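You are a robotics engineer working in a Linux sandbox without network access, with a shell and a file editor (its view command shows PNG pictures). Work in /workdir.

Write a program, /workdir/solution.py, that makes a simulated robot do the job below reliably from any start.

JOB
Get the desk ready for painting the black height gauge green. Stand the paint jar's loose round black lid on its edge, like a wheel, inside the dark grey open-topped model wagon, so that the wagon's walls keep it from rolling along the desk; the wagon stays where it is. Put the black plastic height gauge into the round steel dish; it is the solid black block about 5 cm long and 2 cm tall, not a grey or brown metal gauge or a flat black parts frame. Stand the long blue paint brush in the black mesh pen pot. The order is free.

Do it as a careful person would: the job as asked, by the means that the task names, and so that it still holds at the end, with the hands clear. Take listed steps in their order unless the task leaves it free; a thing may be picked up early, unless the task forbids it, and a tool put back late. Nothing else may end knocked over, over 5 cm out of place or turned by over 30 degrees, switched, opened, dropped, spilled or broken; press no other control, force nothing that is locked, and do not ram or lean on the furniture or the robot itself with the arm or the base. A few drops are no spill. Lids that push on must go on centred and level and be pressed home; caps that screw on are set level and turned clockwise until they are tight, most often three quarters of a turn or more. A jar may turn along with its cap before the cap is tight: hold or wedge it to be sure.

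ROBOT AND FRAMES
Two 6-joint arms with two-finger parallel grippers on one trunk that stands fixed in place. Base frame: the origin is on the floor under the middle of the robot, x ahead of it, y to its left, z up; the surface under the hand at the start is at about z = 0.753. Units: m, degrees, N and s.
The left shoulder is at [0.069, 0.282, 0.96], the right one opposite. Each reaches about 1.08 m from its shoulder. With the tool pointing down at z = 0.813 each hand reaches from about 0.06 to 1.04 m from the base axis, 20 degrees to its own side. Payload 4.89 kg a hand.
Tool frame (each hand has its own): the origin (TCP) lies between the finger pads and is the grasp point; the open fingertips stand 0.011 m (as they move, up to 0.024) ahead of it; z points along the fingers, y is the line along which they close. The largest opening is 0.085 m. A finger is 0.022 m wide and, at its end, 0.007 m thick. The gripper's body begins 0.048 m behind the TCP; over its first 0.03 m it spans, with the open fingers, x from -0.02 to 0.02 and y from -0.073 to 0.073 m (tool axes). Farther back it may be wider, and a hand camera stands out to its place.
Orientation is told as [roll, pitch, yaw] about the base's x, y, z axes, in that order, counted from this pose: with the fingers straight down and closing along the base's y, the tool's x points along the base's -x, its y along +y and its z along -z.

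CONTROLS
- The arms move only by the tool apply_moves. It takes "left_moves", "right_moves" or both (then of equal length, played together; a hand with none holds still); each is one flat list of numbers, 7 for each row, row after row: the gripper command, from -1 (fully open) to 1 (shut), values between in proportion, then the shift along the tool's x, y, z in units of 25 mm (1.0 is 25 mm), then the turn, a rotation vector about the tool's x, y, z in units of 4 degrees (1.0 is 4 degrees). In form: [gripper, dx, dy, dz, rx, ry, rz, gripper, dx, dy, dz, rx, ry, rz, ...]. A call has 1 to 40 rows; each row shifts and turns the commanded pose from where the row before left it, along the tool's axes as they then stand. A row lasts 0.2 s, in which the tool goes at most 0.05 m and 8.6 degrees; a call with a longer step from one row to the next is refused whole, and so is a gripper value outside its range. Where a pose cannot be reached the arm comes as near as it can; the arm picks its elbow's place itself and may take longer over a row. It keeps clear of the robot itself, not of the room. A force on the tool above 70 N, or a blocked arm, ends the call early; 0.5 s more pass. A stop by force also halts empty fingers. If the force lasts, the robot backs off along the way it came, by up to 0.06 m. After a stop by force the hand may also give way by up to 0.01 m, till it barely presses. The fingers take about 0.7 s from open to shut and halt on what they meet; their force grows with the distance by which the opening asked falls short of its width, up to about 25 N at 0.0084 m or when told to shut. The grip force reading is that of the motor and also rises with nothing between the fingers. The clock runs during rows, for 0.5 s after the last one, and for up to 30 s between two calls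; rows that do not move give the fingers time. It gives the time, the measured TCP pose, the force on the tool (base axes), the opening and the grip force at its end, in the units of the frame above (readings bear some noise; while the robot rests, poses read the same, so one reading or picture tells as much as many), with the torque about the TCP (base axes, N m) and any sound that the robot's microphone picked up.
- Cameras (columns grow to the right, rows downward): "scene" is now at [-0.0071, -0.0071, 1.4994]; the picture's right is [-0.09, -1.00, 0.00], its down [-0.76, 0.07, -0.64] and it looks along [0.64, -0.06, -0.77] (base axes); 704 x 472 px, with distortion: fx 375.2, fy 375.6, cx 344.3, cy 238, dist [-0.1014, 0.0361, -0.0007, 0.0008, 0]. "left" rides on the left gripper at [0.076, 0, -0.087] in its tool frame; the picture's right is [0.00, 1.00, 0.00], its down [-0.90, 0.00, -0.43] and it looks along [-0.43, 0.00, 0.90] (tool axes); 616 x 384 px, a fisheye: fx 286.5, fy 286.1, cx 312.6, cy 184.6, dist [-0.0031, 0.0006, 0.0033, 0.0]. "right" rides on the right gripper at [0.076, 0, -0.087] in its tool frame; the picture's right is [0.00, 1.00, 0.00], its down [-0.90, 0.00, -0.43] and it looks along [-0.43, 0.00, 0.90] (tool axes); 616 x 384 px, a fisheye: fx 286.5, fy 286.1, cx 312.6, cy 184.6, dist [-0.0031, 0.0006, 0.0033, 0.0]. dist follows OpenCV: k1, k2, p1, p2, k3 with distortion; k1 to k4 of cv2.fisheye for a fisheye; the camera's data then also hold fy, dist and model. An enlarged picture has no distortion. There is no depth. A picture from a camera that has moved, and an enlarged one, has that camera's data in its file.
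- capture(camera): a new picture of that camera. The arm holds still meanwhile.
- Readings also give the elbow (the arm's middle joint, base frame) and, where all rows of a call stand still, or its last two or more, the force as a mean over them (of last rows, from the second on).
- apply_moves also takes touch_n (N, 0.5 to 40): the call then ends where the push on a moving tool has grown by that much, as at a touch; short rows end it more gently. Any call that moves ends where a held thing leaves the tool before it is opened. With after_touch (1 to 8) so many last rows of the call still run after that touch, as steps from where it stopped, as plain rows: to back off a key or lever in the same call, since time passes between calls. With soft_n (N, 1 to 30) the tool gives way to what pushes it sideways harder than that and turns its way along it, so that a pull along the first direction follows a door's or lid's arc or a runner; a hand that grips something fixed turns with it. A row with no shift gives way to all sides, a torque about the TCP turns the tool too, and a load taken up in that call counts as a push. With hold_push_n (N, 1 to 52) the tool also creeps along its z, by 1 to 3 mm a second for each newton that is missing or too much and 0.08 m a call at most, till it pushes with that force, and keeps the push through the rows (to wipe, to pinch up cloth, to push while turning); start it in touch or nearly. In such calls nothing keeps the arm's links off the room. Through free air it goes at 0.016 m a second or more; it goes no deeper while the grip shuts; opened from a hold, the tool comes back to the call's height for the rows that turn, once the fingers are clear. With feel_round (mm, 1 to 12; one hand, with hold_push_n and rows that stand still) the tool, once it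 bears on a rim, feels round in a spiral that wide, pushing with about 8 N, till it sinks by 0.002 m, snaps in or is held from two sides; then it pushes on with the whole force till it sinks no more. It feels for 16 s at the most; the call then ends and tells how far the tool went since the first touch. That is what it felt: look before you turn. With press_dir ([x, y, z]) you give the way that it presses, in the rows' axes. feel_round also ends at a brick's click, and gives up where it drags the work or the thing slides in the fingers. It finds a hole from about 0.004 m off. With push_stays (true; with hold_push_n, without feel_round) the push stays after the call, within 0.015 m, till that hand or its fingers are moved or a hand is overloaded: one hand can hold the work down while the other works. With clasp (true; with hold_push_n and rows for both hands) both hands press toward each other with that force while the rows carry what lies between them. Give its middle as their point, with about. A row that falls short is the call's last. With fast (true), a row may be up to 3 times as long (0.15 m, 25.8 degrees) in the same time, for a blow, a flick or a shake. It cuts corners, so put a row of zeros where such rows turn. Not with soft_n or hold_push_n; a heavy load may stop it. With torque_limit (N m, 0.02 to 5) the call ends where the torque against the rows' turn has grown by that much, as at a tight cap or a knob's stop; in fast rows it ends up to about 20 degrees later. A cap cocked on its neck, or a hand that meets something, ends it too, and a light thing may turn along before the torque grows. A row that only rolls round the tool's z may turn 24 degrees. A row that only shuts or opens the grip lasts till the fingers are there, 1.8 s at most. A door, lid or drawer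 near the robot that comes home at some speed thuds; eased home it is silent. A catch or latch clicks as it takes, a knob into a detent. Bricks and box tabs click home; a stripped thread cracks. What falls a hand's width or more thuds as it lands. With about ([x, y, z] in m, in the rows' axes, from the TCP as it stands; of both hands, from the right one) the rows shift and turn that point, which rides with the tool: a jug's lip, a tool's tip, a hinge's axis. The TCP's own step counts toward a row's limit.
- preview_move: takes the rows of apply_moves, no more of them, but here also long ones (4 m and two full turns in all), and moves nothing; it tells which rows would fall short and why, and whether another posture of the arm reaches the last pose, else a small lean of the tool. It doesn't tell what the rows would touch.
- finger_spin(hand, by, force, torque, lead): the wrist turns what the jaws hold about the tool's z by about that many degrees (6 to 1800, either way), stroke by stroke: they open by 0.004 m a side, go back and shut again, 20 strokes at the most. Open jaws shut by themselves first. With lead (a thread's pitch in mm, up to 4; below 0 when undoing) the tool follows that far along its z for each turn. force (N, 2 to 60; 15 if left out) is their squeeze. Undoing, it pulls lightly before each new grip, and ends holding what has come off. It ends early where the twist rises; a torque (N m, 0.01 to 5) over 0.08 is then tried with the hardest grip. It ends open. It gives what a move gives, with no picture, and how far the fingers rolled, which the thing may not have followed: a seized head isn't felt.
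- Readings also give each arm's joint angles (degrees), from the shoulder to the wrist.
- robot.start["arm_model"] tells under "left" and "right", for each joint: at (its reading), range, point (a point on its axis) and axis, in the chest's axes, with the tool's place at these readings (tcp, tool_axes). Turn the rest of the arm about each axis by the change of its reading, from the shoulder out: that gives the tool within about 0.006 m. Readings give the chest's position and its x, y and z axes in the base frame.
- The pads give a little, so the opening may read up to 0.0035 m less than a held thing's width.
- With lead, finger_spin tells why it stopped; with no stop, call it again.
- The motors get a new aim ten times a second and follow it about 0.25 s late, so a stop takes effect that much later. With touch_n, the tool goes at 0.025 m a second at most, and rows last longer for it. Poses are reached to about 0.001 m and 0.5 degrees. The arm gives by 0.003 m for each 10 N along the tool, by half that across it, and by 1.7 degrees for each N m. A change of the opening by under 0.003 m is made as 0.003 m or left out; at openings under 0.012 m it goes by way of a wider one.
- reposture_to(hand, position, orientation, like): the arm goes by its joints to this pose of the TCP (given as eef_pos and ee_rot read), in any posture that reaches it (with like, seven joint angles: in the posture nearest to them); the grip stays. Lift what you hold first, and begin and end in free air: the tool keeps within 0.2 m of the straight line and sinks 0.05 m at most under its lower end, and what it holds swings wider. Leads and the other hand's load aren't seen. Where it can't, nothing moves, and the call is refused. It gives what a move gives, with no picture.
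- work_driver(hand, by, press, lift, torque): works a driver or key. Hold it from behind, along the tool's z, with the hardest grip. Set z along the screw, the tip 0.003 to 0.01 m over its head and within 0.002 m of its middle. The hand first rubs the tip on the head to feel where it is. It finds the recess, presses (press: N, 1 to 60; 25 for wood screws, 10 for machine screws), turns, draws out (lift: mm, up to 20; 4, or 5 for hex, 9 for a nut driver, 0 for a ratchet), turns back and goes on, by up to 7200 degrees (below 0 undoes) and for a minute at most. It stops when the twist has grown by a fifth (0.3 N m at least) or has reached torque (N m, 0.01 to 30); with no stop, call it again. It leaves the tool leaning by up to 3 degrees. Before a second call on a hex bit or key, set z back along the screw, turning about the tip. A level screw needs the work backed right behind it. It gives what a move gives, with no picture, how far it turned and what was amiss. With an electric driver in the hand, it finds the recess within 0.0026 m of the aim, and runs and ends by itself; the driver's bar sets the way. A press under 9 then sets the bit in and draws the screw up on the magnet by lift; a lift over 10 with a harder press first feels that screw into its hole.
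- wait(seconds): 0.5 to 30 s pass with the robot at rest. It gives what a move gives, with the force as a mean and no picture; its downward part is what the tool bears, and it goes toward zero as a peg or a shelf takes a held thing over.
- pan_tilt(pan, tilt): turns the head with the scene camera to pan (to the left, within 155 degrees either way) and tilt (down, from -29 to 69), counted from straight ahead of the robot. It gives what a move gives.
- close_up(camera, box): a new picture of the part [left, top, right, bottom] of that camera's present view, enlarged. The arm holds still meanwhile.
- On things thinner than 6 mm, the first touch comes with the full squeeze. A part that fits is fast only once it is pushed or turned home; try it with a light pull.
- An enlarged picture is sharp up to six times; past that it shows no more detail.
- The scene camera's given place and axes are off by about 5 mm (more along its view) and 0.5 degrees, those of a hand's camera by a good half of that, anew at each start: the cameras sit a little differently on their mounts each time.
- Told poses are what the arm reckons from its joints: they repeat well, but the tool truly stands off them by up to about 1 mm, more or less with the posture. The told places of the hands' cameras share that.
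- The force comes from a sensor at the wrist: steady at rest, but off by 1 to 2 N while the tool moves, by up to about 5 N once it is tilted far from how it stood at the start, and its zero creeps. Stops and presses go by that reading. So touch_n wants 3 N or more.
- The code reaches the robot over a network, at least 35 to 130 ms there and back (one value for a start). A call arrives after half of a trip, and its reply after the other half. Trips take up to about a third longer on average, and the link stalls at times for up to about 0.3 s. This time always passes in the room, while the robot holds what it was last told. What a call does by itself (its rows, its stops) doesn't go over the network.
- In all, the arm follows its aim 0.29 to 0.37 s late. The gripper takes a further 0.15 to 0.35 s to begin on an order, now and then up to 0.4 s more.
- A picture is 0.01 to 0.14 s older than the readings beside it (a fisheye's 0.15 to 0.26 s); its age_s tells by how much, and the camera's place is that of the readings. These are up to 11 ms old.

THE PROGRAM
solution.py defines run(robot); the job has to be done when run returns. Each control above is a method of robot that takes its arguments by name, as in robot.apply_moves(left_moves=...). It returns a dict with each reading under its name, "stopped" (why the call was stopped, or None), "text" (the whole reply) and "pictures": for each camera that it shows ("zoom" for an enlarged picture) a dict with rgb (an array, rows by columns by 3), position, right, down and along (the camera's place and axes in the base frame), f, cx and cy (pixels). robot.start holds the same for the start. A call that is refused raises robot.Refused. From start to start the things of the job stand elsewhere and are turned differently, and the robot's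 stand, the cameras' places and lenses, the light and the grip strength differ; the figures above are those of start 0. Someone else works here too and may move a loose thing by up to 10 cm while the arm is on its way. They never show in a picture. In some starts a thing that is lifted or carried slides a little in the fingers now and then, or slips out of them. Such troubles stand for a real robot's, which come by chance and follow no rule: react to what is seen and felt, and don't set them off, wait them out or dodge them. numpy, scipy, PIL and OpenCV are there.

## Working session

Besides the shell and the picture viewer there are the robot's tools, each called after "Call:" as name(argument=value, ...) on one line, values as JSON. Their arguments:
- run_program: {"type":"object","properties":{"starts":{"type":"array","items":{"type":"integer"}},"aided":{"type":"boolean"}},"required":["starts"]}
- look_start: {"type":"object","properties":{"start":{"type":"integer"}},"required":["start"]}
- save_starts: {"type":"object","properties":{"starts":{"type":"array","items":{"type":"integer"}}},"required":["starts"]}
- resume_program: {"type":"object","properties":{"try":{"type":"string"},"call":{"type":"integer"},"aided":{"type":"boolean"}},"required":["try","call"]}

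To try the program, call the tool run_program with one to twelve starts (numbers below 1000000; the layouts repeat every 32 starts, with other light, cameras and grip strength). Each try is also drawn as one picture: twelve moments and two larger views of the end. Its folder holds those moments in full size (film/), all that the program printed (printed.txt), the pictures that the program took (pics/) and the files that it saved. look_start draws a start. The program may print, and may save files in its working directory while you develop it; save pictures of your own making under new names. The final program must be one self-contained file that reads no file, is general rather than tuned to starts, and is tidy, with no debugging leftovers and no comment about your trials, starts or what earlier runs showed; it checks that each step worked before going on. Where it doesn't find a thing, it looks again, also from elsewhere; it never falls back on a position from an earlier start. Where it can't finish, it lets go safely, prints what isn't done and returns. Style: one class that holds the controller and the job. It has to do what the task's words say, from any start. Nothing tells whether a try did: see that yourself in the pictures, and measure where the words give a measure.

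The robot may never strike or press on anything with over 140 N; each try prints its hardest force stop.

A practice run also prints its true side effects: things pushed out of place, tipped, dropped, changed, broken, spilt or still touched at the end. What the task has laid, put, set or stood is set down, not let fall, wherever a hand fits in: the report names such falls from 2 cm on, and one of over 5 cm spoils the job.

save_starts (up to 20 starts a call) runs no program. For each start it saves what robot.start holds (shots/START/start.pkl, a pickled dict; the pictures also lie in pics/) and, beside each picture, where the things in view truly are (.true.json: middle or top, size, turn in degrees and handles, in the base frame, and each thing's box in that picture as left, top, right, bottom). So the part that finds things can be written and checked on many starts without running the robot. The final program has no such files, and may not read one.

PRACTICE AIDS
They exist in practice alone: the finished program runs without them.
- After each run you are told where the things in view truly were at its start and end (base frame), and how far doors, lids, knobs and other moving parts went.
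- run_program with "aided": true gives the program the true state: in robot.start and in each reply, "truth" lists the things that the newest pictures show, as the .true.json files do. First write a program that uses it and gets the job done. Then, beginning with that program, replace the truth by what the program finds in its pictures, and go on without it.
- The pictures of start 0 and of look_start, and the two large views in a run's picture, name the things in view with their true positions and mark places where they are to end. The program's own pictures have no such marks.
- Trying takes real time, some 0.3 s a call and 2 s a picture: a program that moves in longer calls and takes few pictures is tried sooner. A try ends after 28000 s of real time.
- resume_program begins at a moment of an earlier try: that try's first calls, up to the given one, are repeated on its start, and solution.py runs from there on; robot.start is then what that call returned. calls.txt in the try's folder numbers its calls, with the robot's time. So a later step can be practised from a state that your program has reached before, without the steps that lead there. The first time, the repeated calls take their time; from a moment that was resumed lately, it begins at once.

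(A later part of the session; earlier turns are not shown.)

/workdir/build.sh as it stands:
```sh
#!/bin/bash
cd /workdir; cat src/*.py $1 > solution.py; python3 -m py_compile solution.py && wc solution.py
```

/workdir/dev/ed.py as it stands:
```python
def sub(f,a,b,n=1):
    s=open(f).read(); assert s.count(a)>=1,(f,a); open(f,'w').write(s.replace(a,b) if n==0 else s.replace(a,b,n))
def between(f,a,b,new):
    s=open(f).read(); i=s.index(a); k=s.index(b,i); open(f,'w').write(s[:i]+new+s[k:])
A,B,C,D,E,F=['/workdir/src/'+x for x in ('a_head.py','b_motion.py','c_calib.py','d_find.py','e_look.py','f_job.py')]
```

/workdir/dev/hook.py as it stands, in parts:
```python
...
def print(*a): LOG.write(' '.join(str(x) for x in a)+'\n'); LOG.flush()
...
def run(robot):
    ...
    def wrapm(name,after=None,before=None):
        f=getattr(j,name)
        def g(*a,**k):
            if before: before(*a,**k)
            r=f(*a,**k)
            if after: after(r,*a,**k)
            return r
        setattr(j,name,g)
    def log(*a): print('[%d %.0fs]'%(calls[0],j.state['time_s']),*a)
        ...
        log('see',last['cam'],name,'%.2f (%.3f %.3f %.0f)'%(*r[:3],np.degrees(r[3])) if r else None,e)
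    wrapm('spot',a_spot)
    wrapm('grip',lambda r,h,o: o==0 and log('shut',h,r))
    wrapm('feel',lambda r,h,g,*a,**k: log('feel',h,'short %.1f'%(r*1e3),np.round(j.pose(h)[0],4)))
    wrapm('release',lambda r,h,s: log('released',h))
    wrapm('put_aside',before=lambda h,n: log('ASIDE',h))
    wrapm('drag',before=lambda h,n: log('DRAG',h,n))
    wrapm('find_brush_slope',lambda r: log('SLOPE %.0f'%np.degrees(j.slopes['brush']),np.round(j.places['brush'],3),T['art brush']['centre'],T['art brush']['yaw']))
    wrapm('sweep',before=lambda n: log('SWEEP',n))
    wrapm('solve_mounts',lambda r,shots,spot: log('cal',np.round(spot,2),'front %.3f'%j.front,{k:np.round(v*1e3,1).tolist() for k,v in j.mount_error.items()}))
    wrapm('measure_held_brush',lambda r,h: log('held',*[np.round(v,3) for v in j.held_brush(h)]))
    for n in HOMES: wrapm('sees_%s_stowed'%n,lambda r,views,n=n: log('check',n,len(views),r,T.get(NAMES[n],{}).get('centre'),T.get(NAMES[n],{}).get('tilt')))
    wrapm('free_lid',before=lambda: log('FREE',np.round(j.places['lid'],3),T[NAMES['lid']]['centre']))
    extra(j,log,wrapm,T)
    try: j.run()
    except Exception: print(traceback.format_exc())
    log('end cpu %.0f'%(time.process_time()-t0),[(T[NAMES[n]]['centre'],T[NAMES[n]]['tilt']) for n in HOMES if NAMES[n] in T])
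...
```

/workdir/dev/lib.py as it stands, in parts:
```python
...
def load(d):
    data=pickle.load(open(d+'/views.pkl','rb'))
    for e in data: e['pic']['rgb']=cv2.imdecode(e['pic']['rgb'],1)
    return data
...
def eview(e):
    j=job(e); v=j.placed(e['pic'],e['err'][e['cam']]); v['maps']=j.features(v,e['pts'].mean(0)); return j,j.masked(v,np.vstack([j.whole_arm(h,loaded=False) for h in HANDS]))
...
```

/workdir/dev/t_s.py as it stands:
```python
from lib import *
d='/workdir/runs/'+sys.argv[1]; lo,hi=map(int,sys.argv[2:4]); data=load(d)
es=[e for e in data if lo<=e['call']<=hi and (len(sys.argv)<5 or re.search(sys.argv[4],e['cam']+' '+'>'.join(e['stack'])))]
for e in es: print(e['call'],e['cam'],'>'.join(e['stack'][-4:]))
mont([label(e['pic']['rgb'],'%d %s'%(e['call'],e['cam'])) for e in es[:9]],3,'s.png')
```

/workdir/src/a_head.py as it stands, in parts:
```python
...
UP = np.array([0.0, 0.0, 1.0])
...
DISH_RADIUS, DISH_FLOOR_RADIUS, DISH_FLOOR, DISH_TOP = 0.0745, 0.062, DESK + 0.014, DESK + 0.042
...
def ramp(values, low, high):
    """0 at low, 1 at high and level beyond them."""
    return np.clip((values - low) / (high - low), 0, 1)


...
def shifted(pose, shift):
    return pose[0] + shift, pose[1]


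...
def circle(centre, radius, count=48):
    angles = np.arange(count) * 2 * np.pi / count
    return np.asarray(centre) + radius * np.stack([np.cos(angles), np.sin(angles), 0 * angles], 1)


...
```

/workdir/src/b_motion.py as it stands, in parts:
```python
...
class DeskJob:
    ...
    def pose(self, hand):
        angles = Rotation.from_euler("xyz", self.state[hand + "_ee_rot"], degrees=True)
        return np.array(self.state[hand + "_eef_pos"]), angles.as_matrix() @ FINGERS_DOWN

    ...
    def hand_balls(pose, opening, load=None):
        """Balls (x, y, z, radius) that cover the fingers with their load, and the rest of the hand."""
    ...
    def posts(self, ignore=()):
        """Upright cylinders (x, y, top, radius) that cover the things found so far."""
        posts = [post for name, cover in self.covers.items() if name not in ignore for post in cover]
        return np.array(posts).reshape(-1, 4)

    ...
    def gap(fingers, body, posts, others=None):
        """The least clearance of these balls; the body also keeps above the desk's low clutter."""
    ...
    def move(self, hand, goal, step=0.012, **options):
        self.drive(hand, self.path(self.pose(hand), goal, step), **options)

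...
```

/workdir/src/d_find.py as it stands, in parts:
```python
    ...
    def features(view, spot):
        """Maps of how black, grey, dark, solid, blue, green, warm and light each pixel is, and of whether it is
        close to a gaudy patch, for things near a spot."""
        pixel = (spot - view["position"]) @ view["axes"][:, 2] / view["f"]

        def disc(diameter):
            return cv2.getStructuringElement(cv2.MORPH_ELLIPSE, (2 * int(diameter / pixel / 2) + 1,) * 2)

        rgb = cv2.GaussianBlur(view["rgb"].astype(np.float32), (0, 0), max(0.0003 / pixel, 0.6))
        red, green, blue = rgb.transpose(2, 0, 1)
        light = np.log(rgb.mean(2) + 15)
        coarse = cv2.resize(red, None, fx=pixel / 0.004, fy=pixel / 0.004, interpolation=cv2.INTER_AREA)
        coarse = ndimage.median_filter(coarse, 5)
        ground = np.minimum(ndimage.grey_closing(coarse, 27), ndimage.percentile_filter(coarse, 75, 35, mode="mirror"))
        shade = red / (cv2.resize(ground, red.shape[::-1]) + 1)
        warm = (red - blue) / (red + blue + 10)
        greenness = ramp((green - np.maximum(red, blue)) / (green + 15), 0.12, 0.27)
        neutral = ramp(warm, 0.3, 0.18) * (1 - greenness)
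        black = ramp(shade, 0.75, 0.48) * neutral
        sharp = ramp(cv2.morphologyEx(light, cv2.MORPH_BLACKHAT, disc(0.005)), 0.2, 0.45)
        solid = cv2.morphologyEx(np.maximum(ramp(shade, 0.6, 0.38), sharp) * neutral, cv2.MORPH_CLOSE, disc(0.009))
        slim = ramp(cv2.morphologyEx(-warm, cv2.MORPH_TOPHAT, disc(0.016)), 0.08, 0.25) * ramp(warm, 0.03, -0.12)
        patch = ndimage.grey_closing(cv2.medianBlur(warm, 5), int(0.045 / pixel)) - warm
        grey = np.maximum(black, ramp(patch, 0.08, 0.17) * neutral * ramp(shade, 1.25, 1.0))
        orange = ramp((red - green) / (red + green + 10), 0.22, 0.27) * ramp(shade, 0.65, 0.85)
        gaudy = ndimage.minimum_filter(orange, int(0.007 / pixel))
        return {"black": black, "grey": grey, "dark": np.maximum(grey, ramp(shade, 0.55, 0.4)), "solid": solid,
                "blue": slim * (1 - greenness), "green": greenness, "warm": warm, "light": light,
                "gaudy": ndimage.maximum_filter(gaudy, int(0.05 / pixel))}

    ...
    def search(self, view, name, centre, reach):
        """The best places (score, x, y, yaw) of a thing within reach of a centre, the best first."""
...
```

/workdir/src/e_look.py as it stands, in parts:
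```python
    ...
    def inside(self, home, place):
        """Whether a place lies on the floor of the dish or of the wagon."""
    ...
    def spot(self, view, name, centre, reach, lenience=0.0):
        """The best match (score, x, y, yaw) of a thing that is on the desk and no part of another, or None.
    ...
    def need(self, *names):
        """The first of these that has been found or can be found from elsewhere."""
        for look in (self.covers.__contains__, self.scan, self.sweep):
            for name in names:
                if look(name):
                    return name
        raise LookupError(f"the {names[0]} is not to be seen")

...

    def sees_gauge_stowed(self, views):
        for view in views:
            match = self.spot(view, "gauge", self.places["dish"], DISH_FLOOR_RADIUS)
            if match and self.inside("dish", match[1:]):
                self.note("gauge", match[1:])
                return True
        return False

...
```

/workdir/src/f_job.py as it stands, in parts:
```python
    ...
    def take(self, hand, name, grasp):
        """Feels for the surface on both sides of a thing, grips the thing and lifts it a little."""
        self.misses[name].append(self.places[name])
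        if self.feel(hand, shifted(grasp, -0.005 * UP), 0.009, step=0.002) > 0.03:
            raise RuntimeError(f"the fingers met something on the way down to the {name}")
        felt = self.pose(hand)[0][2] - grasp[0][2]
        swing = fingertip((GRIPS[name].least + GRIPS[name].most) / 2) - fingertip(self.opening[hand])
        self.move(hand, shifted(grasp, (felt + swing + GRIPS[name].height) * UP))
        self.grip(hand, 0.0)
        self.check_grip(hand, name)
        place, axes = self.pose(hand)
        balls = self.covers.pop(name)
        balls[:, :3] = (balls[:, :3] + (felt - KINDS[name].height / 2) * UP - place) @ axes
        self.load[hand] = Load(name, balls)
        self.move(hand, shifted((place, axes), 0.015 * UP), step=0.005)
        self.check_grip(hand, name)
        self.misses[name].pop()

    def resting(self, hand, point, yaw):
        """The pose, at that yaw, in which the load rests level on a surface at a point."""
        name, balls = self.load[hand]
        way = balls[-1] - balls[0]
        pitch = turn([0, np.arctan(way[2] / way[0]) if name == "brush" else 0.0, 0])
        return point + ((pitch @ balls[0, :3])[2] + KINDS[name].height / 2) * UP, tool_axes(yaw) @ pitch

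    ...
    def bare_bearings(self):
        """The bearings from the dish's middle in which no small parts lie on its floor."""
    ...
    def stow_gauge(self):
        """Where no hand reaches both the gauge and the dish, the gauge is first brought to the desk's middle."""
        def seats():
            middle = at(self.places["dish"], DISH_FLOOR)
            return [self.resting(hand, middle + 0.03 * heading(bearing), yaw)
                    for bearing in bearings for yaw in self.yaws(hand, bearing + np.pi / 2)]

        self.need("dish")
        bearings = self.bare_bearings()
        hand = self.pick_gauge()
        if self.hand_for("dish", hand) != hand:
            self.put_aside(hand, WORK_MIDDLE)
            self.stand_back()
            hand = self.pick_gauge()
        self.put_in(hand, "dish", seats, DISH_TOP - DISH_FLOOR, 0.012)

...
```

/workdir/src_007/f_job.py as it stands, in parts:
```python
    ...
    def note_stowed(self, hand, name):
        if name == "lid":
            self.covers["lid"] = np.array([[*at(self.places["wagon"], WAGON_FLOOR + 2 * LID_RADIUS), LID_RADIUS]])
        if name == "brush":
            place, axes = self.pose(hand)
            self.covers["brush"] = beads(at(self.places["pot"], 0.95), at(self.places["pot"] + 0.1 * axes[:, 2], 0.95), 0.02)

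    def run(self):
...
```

View /workdir/view/s.png

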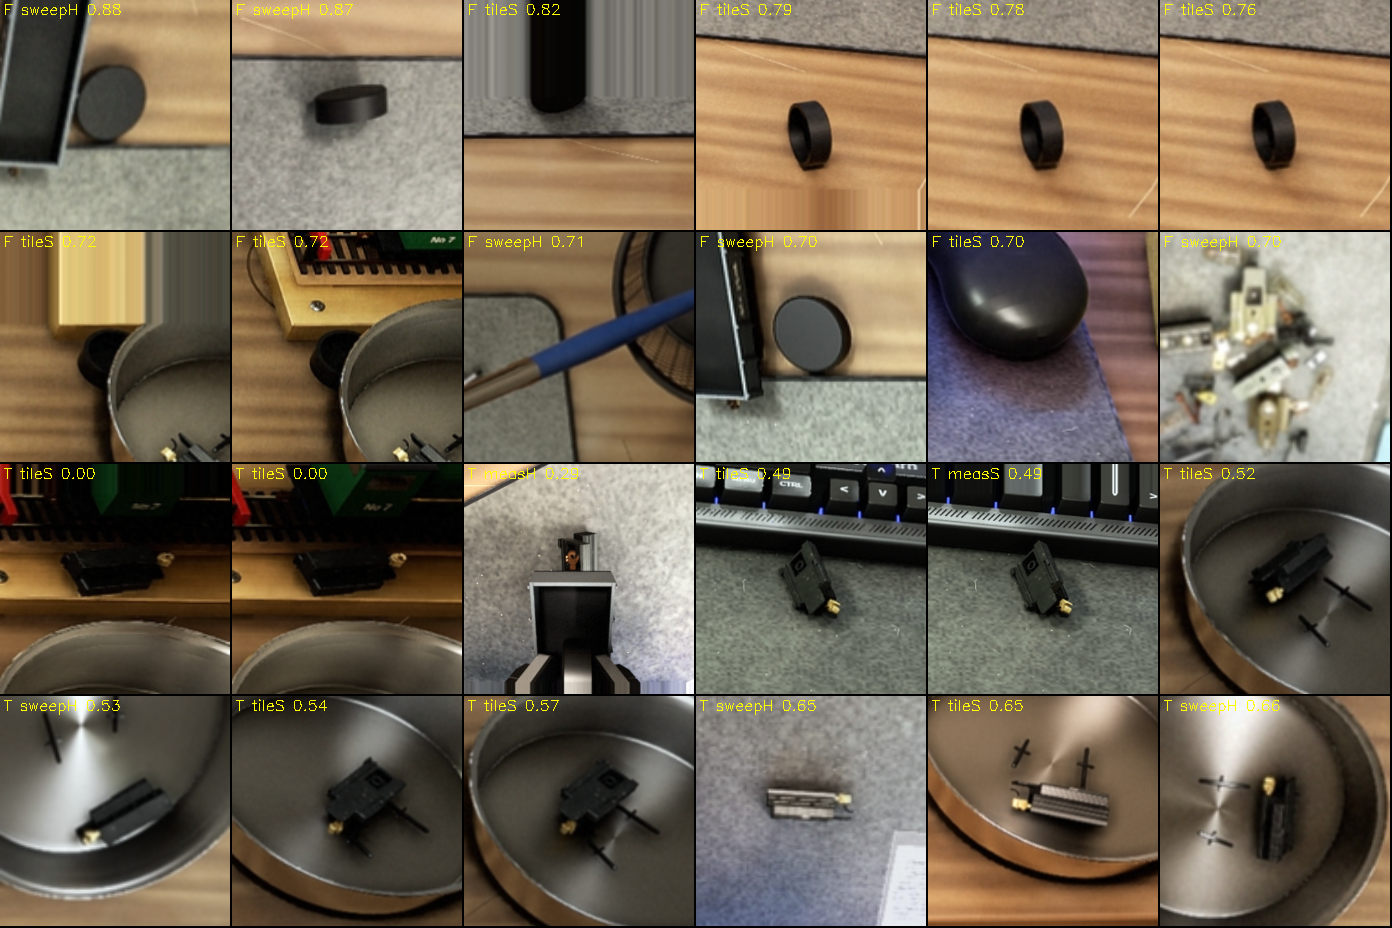

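```bash
cd /workdir; grep -h -E "~ truth.*(travel|move).*(gauge|brush|pot|dish|jar|wagon|lid)" runs/0*/log.txt -H | grep -E "line_up>travel|stow_brush>travel" | python3 -c "
import sys,re,numpy as np
seen=set()
for l in sys.stdin:
    m=re.search(r'runs/(\S+?)/.*travel (.*?) (\[.*?\]) -> (\[.*?\]) (\S+)',l)
    if not m: continue
    a,b=eval(m[3]),eval(m[4]); d=np.hypot(a[0]-b[0],a[1]-b[1]); k=(m[1].split('start')[1],m[2])
    if d>0.03 and abs(a[2]-b[2])<0.002 and k not in seen: seen.add(k); print(m[1],m[2],a[:2],b[:2],round(d,3),m[5])
"; grep -n -E "gauge" runs/016_start42/log.txt runs/017_start42/log.txt | cut -c1-170 | head -40
```

```text
008_start4 black height gauge [0.615, -0.205] [0.624, -0.263] 0.059 64.0
008_start6 black height gauge [0.686, -0.135] [0.671, -0.183] 0.05 149.0
010_start11 black height gauge [0.794, -0.201] [0.811, -0.289] 0.09 -162.0
010_start12 art brush [0.482, 0.466] [0.571, 0.481] 0.09 -149.0
010_start14 black height gauge [0.662, 0.052] [0.668, 0.146] 0.094 -18.0
010_start16 black height gauge [0.779, -0.273] [0.752, -0.357] 0.088 -128.0
010_start19 art brush [0.432, 0.218] [0.46, 0.174] 0.052 54.0
012_start5 black height gauge [0.751, -0.212] [0.752, -0.147] 0.065 98.0
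012_start7 art brush [0.512, 0.13] [0.542, 0.218] 0.093 -81.0
012_start8 black height gauge [0.691, -0.075] [0.706, -0.146] 0.073 -24.0
013_start35 black height gauge [0.662, -0.202] [0.701, -0.286] 0.093 107.0
013_start41 art brush [0.444, 0.378] [0.506, 0.339] 0.073 -2.0
014_start33 black height gauge [0.822, -0.244] [0.726, -0.239] 0.096 -54.0
014_start41 black height gauge [0.741, -0.146] [0.672, -0.19] 0.082 -27.0
015_start43 art brush [0.537, 0.279] [0.505, 0.193] 0.092 -133.0
015_start50 green paint lid [0.575, 0.081] [0.591, 0.161] 0.082 130.0
015_start50 open wagon floor [0.575, 0.069] [0.588, 0.15] 0.082 -96.0
016_start37 green paint lid [0.287, -0.061] [0.527, 0.419] 0.537 64.0
016_start40 art brush [0.439, 0.448] [0.462, 0.371] 0.08 -29.0
016_start48 black height gauge [0.785, -0.27] [0.688, -0.281] 0.098 -135.0
017_start37 black height gauge [0.772, -0.2] [0.693, -0.22] 0.081 109.0
017_start46 art brush [0.477, 0.104] [0.507, 0.19] 0.091 -85.0
018_start34 black height gauge [0.801, -0.231] [0.714, -0.215] 0.088 121.0
018_start47 art brush [0.615, 0.343] [0.581, 0.407] 0.072 174.0
019_start36 black height gauge [0.615, -0.205] [0.64, -0.292] 0.091 64.0
019_start43 black height gauge [0.794, -0.201] [0.728, -0.187] 0.067 -174.0
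020_start64 black height gauge [0.72, -0.07] [0.713, -0.12] 0.05 58.0
020_start65 pen pot [0.448, 0.32] [0.431, 0.372] 0.055 -24.0
020_start73 black height gauge [0.741, -0.146] [0.683, -0.223] 0.096 -42.0
021_start74 art brush [0.576, 0.166] [0.576, 0.22] 0.054 -130.0
021_start76 black height gauge [0.731, -0.013] [0.718, -0.077] 0.065 -127.0
025_start20 black height gauge [0.786, 0.192] [0.833, 0.234] 0.063 77.0
025_start61 art brush [0.466, 0.209] [0.494, 0.145] 0.07 112.0
runs/016_start42/log.txt:8:[45 37s] see scene gauge 0.92 (0.873 -0.232 11) err -1.8 +0.1 +1
runs/016_start42/log.txt:20:[76 76s] see scene gauge 0.93 (0.872 -0.231 16) err -2.6 +1.0 +6
runs/016_start42/log.txt:36:[127 148s] see scene gauge 0.94 (0.872 -0.231 17) err -3.0 +1.0 +7
runs/016_start42/log.txt:59:[178 210s] see scene gauge 0.92 (0.872 -0.231 16) err -3.1 +0.9 +6
runs/016_start42/log.txt:70:[205 244s] see scene gauge 0.93 (0.873 -0.231 16) err -2.2 +1.1 +6
runs/016_start42/log.txt:81:[233 280s] see scene gauge 0.93 (0.872 -0.231 16) err -2.9 +0.9 +6
runs/016_start42/log.txt:92:[261 316s] see scene gauge 0.92 (0.872 -0.231 15) err -3.2 +0.7 +5
runs/016_start42/log.txt:93:[266 326s] see right gauge 0.94 (0.874 -0.233 11) err -1.1 -0.9 +1
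runs/016_start42/log.txt:94:[268 328s] DRAG right gauge
runs/016_start42/log.txt:96:[272 331s] see right gauge 0.95 (0.873 -0.232 10) err -2.4 +0.1 -0
runs/016_start42/log.txt:98:   ~ truth 276 stow_gauge>pick>drag black height gauge [0.875, -0.232, 0.763] -> [0.916, -0.231, 0.763] -170.0 0
runs/016_start42/log.txt:99:Setback: there was no room for the fingers beside the gauge.
runs/016_start42/log.txt:103:[301 352s] see scene gauge None 
runs/016_start42/log.txt:104:[302 352s] see scene gauge None 
runs/016_start42/log.txt:105:[309 368s] see right gauge None 
runs/016_start42/log.txt:106:[309 368s] see right gauge None 
runs/016_start42/log.txt:107:[309 368s] check gauge 2 False [0.916, -0.231, 0.763] 0
runs/016_start42/log.txt:108:[320 368s] see scene gauge None 
runs/016_start42/log.txt:109:[321 368s] see scene gauge None 
runs/016_start42/log.txt:110:[321 368s] SWEEP gauge
runs/016_start42/log.txt:111:[324 374s] see right gauge None 
runs/016_start42/log.txt:112:[327 377s] see right gauge None 
runs/016_start42/log.txt:113:[330 381s] see right gauge None 
runs/016_start42/log.txt:114:[333 384s] see right gauge None 
runs/016_start42/log.txt:115:[336 387s] see right gauge None 
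runs/016_start42/log.txt:116:[339 391s] see right gauge None 
runs/016_start42/log.txt:123:[345 399s] see left gauge None 
runs/016_start42/log.txt:127:[348 402s] see left gauge None 
runs/016_start42/log.txt:130:[351 405s] see left gauge None 
runs/016_start42/log.txt:133:[354 408s] see left gauge None 
runs/016_start42/log.txt:134:Setback: the gauge is not to be seen.
runs/016_start42/log.txt:137:[375 412s] see scene gauge None 
runs/016_start42/log.txt:138:[376 412s] see scene gauge None 
runs/016_start42/log.txt:151:[416 481s] see right gauge None 
runs/016_start42/log.txt:152:[416 481s] see right gauge None 
runs/016_start42/log.txt:153:[416 481s] check gauge 2 False [0.916, -0.231, 0.763] 0
runs/016_start42/log.txt:156:[439 481s] see scene gauge None 
runs/016_start42/log.txt:157:[440 481s] see scene gauge None 
runs/016_start42/log.txt:167:[479 521s] see scene gauge None 
runs/016_start42/log.txt:168:[480 521s] see scene gauge None 
```

```bash
cd /workdir; grep -n -B6 -A8 "open wagon floor" runs/015_start50/log.txt | cut -c1-200 | head -50; cat > /tmp/e1.py <<'E'
exec(open('/workdir/dev/ed.py').read())
sub(E,'''    def sees_gauge_stowed(self, views):
        for view in views:
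            match = self.spot(view, "gauge", self.places["dish"], DISH_FLOOR_RADIUS)
''','''    def sees_gauge_stowed(self, views):
        """The steel may look black itself, so only what is darker than the steel round it counts here."""
        for view, lenience in zip(views, (0.2, 0.07)):
            maps = {**view["maps"], "solid": view["maps"]["blot"], "black": view["maps"]["blot"]}
            match = self.spot({**view, "maps": maps}, "gauge", self.places["dish"], DISH_FLOOR_RADIUS, lenience)
''')
between(D,'''        """Maps of how black''','''        pixel = (spot''','''        """Maps, for things near a spot, of how black, grey, dark, solid, blue, green, warm and light each pixel is,
        of whether it is part of a small dark blot and of whether it is close to a gaudy patch."""
''')
sub(D,'''        orange = ramp(''','''        blot = ramp(ndimage.grey_closing(light, int(0.03 / pixel)) - light, 0.15, 0.4)
        blot = ndimage.grey_opening(ndimage.grey_closing(blot, max(int(0.003 / pixel), 1)), int(0.006 / pixel))
        orange = ramp(''')
sub(D,'''                "gaudy": ndimage''','''                "blot": np.minimum(blot, solid), "gaudy": ndimage''')
E
python3 /tmp/e1.py; cd dev; cat > t_d5.py <<'E'
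from lib import *
from multiprocessing import Pool
V=pickle.load(open('dviews.pkl','rb'))
def f(i):
    e=dict(V[i]); e['pic']={**e['pic'],'rgb':cv2.imdecode(e['pic']['rgb'],1)}; j,v=eview(e); j.covers.pop('gauge',None)
    blank={**v,'maps':{k:0*m for k,m in v['maps'].items()}}
    r=j.sees_gauge_stowed([v] if e['cam']=='scene' else [blank,v])
    return e['cam']=='scene',e['full'],r
with Pool(2) as p: R=p.map(f,range(len(V)))
import collections; print(collections.Counter(R))
E
python3 t_d5.py
```

```text
56-[183 229s] see scene jar 0.66 (0.573 -0.120 0) err -1.8 -1.8 +0
57-[184 229s] see scene brush 0.92 (0.446 0.104 171) err +1.6 -0.3 -0
58-[188 238s] see left brush 0.90 (0.443 0.102 171) err -1.5 -1.7 +0
59-[191 244s] feel left short 4.7 [0.4211 0.1056 0.7733]
60-[193 247s] shut left 0.0091
61-   ~ truth 198 _run_code>stow_brush>travel green paint lid [0.575, 0.081, 0.778] -> [0.591, 0.161, 0.778] 130.0 150
62:   ~ truth 198 _run_code>stow_brush>travel open wagon floor [0.575, 0.069, 0.765] -> [0.588, 0.15, 0.765] -96.0 None
63-[203 260s] held [-0.133  0.     0.023] [ 0.999  0.    -0.032]
64-[204 260s] see scene pot 0.99 (0.474 0.360 0) err -1.4 -0.6 +0
65-   ~ slid 207 stow_brush>set_down>feel brush [-21.   0.  20.] -> [-47.   1.  29.] op 0.0
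66-   ! stopped 207 stow_brush>set_down>feel stopped in row 8 (left hand): the held thing left the tool; the comman [[0.4764, 0.3467, 0.9005]] t 269.8
67-   ~ slid 208 stow_brush>set_down>feel brush [-47.   1.  29.] -> [-30.   1.  26.] op 0.0
68-[208 274s] feel left short 1.2 [0.4766 0.3478 0.8825]
69-[210 278s] released left
70-[219 292s] check brush 2 True [0.479, 0.331, 0.847] 53
Counter({(True, True, True): 76, (True, False, False): 65, (False, False, False): 29, (False, True, True): 22, (True, True, False): 1})
```

```bash
cd /workdir; for d in runs/0*_start18 runs/0*_start50 runs/0*_start82; do [ -f $d/log.txt ] && echo "== $d" && grep -E "truth.*wagon|see left brush" $d/log.txt | cut -c1-160; done; grep -l -E "truth.*(wagon|jar|pen pot|dish)" runs/01[3-9]*/log.txt runs/02*/log.txt | xargs grep -E "truth.*(wagon|jar|pen pot|dish)" | cut -c1-170; cd dev; python3 t_s.py 022_start82 300 323 'brush|is_stowed'
```

```text
== runs/010_start18
[123 161s] see left brush 0.89 (0.443 0.104 171) err -1.0 -0.4 -0
== runs/015_start50
[188 238s] see left brush 0.90 (0.443 0.102 171) err -1.5 -1.7 +0
   ~ truth 198 _run_code>stow_brush>travel open wagon floor [0.575, 0.069, 0.765] -> [0.588, 0.15, 0.765] -96.0 None
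== runs/019_start50
[206 290s] see left brush 0.89 (0.444 0.103 171) err -0.4 -1.2 -0
== runs/022_start82
   ~ truth 118 put_in>set_down>move open wagon floor [0.575, 0.069, 0.765] -> [0.576, 0.064, 0.765] -80.0 None
[309 401s] see left brush 0.93 (0.443 0.104 171) err -1.3 -0.1 +0
   ~ truth 322 _run_code>stow_brush>travel open wagon floor [0.575, 0.067, 0.765] -> [0.576, 0.062, 0.765] -79.0 None
[348 444s] see left brush 0.95 (0.450 0.140 186) err -0.5 -0.3 -1
[389 495s] see left brush 0.95 (0.514 0.175 280) err +1.8 +1.0 -1
runs/014_start36/log.txt:   ~ truth 135 free_lid>take>grip open wagon floor [0.462, -0.093, 0.765] -> [0.465, -0.098, 0.765] -59.0 None
runs/014_start39/log.txt:   ~ truth 138 free_lid>take>grip open wagon floor [0.612, 0.12, 0.765] -> [0.605, 0.119, 0.765] -172.0 None
runs/014_start47/log.txt:   ~ truth 111 free_lid>take>grip open wagon floor [0.46, 0.005, 0.765] -> [0.455, -0.001, 0.765] 54.0 None
runs/015_start45/log.txt:   ~ truth 105 free_lid>take>grip open wagon floor [0.589, -0.095, 0.765] -> [0.587, -0.099, 0.765] -116.0 None
runs/015_start50/log.txt:   ~ truth 198 _run_code>stow_brush>travel open wagon floor [0.575, 0.069, 0.765] -> [0.588, 0.15, 0.765] -96.0 None
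runs/016_start34/log.txt:   ~ truth 91 is_stowed>look_down>travel pen pot [0.472, 0.253, 0.799] -> [0.552, 0.247, 0.799] 8.0 0
runs/016_start37/log.txt:   ~ truth 133 put_in>release>move open wagon floor [0.452, 0.251, 0.765] -> [0.452, 0.25, 0.815] 40.0 None
runs/016_start37/log.txt:   ~ truth 135 _run_code>stand_back>park open wagon floor [0.452, 0.25, 0.815] -> [0.424, -0.4, 1.169] 0.0 None
runs/016_start37/log.txt:   ~ truth 265 stow_gauge>pick>grip open wagon floor [0.424, -0.4, 1.169] -> [0.465, -0.405, 0.788] -146.0 None
runs/016_start40/log.txt:   ~ truth 174 put_in>release>move open wagon floor [0.421, 0.223, 0.765] -> [0.421, 0.223, 0.815] -116.0 None
runs/016_start40/log.txt:   ~ truth 176 _run_code>stand_back>park open wagon floor [0.421, 0.223, 0.815] -> [0.425, -0.401, 1.166] -180.0 None
runs/016_start40/log.txt:   ~ truth 281 stow_gauge>pick>grip open wagon floor [0.425, -0.401, 1.166] -> [0.425, -0.401, 1.17] -180.0 None
runs/016_start40/log.txt:   ~ truth 283 line_up>line_up>travel open wagon floor [0.425, -0.401, 1.17] -> [0.719, -0.091, 0.79] 156.0 None
runs/016_start40/log.txt:   ~ truth 287 _run_code>stand_back>park open wagon floor [0.719, -0.091, 0.79] -> [0.419, -0.399, 1.17] 180.0 None
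runs/016_start40/log.txt:   ~ truth 313 is_stowed>look_down>grip open wagon floor [0.419, -0.399, 1.17] -> [0.427, -0.692, 0.766] 160.0 None
runs/016_start42/log.txt:   ~ truth 159 put_in>release>move open wagon floor [0.507, -0.078, 0.765] -> [0.507, -0.078, 0.814] 3.0 None
runs/016_start42/log.txt:   ~ truth 161 _run_code>stand_back>park open wagon floor [0.507, -0.078, 0.814] -> [0.424, 0.399, 1.169] 0.0 None
runs/016_start42/log.txt:   ~ truth 342 look>look_down>grip open wagon floor [0.424, 0.399, 1.169] -> [-0.084, 0.674, 0.289] 68.0 None
runs/016_start42/log.txt:   ~ truth 343 travel>clear_route>reaches open wagon floor [-0.084, 0.674, 0.289] -> [-0.175, 0.717, 0.085] 81.0 None
runs/016_start46/log.txt:   ~ truth 178 put_in>release>move open wagon floor [0.566, 0.179, 0.765] -> [0.566, 0.179, 0.815] 95.0 None
runs/016_start46/log.txt:   ~ truth 180 _run_code>stand_back>park open wagon floor [0.566, 0.179, 0.815] -> [0.422, -0.399, 1.17] -180.0 None
runs/016_start46/log.txt:   ~ truth 286 stow_gauge>pick>grip open wagon floor [0.422, -0.398, 1.17] -> [0.477, -0.394, 0.765] 175.0 None
runs/016_start48/log.txt:   ~ truth 126 put_in>release>move open wagon floor [0.582, -0.167, 0.765] -> [0.582, -0.167, 0.815] -46.0 None
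runs/016_start48/log.txt:   ~ truth 128 _run_code>stand_back>park open wagon floor [0.582, -0.167, 0.815] -> [0.419, 0.398, 1.169] 0.0 None
runs/016_start48/log.txt:   ~ truth 350 stow_brush>pick>grip open wagon floor [0.418, 0.398, 1.169] -> [0.411, 0.395, 0.765] -1.0 None
runs/016_start48/log.txt:   ~ truth 398 pick>take>move open wagon floor [0.411, 0.395, 0.765] -> [0.412, 0.399, 0.767] 1.0 None
runs/016_start48/log.txt:   ~ truth 402 _run_code>stow_brush>travel open wagon floor [0.412, 0.399, 0.767] -> [0.416, 0.395, 0.765] -1.0 None
runs/019_start33/log.txt:   ~ truth 158 is_stowed>look_down>travel pen pot [0.448, 0.32, 0.799] -> [0.534, 0.362, 0.799] -26.0 0
runs/020_start65/log.txt:   ~ truth 121 pick>line_up>travel pen pot [0.448, 0.32, 0.799] -> [0.431, 0.372, 0.799] -24.0 0
runs/022_start82/log.txt:   ~ truth 118 put_in>set_down>move open wagon floor [0.575, 0.069, 0.765] -> [0.576, 0.064, 0.765] -80.0 None
runs/022_start82/log.txt:   ~ truth 322 _run_code>stow_brush>travel open wagon floor [0.575, 0.067, 0.765] -> [0.576, 0.062, 0.765] -79.0 None
301 scene persist>stow>is_stowed>view
309 left pick>line_up>measure>view
310 scene line_up>look_round>measure>view
311 scene line_up>look_round>measure>view
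312 scene line_up>look_round>measure>view
```

View /workdir/view/s.png

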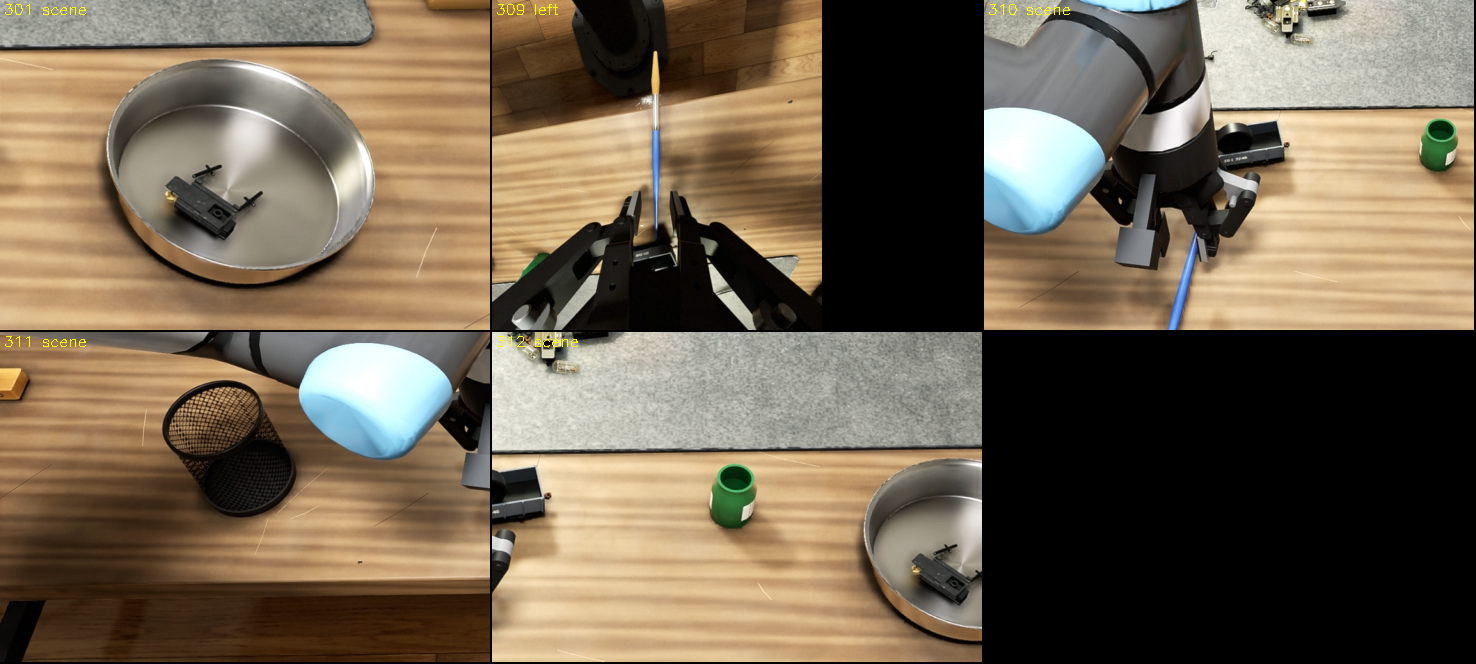

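```bash
cd /workdir; cat > /tmp/e1.py <<'E'
exec(open('/workdir/dev/ed.py').read())
sub(F,'''        self.move(hand, shifted((place, axes), 0.015 * UP), step=0.005)
''','''        if name == "brush":
            self.draw_clear(hand)
        self.move(hand, shifted(self.pose(hand), 0.015 * UP), step=0.005)
''')
sub(F,'''    def resting(self, hand''','''    def draw_clear(self, hand):
        """Slides the load away from anything that it almost touches, as a thin end could catch under it."""
        def room(pose):
            return min(self.gap(*self.hand_balls(pose, 0.01, self.load[hand]), self.posts()), 0.005)

        if room(self.pose(hand)) < 0.002:
            poses = [shifted(self.pose(hand), shift) for shift in circle(0.002 * UP, 0.014, 12)]
            self.move(hand, max(poses, key=room), step=0.004)

    def resting(self, hand''')
sub(F,'''        self.need("dish")
        bearings = self.bare_bearings()
''','''        self.need("dish")
        if self.inside("dish", self.places[self.need("gauge")]):
            return
        bearings = self.bare_bearings()
''')
sub('/workdir/dev/hook.py',"    wrapm('sweep',","    wrapm('draw_clear',lambda r,h: log('CLEAR',np.round(j.pose(h)[0],3)),lambda h: log('clear?',np.round(j.pose(h)[0],3),'%.4f'%j.gap(*j.hand_balls(j.pose(h),0.01,j.load[h]),j.posts())))\n    wrapm('sweep',")
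E
python3 /tmp/e1.py; ./build.sh dev/hook.py; awk 'length>120' src/*.py
```

```text
 1582 10147 87981 solution.py
```

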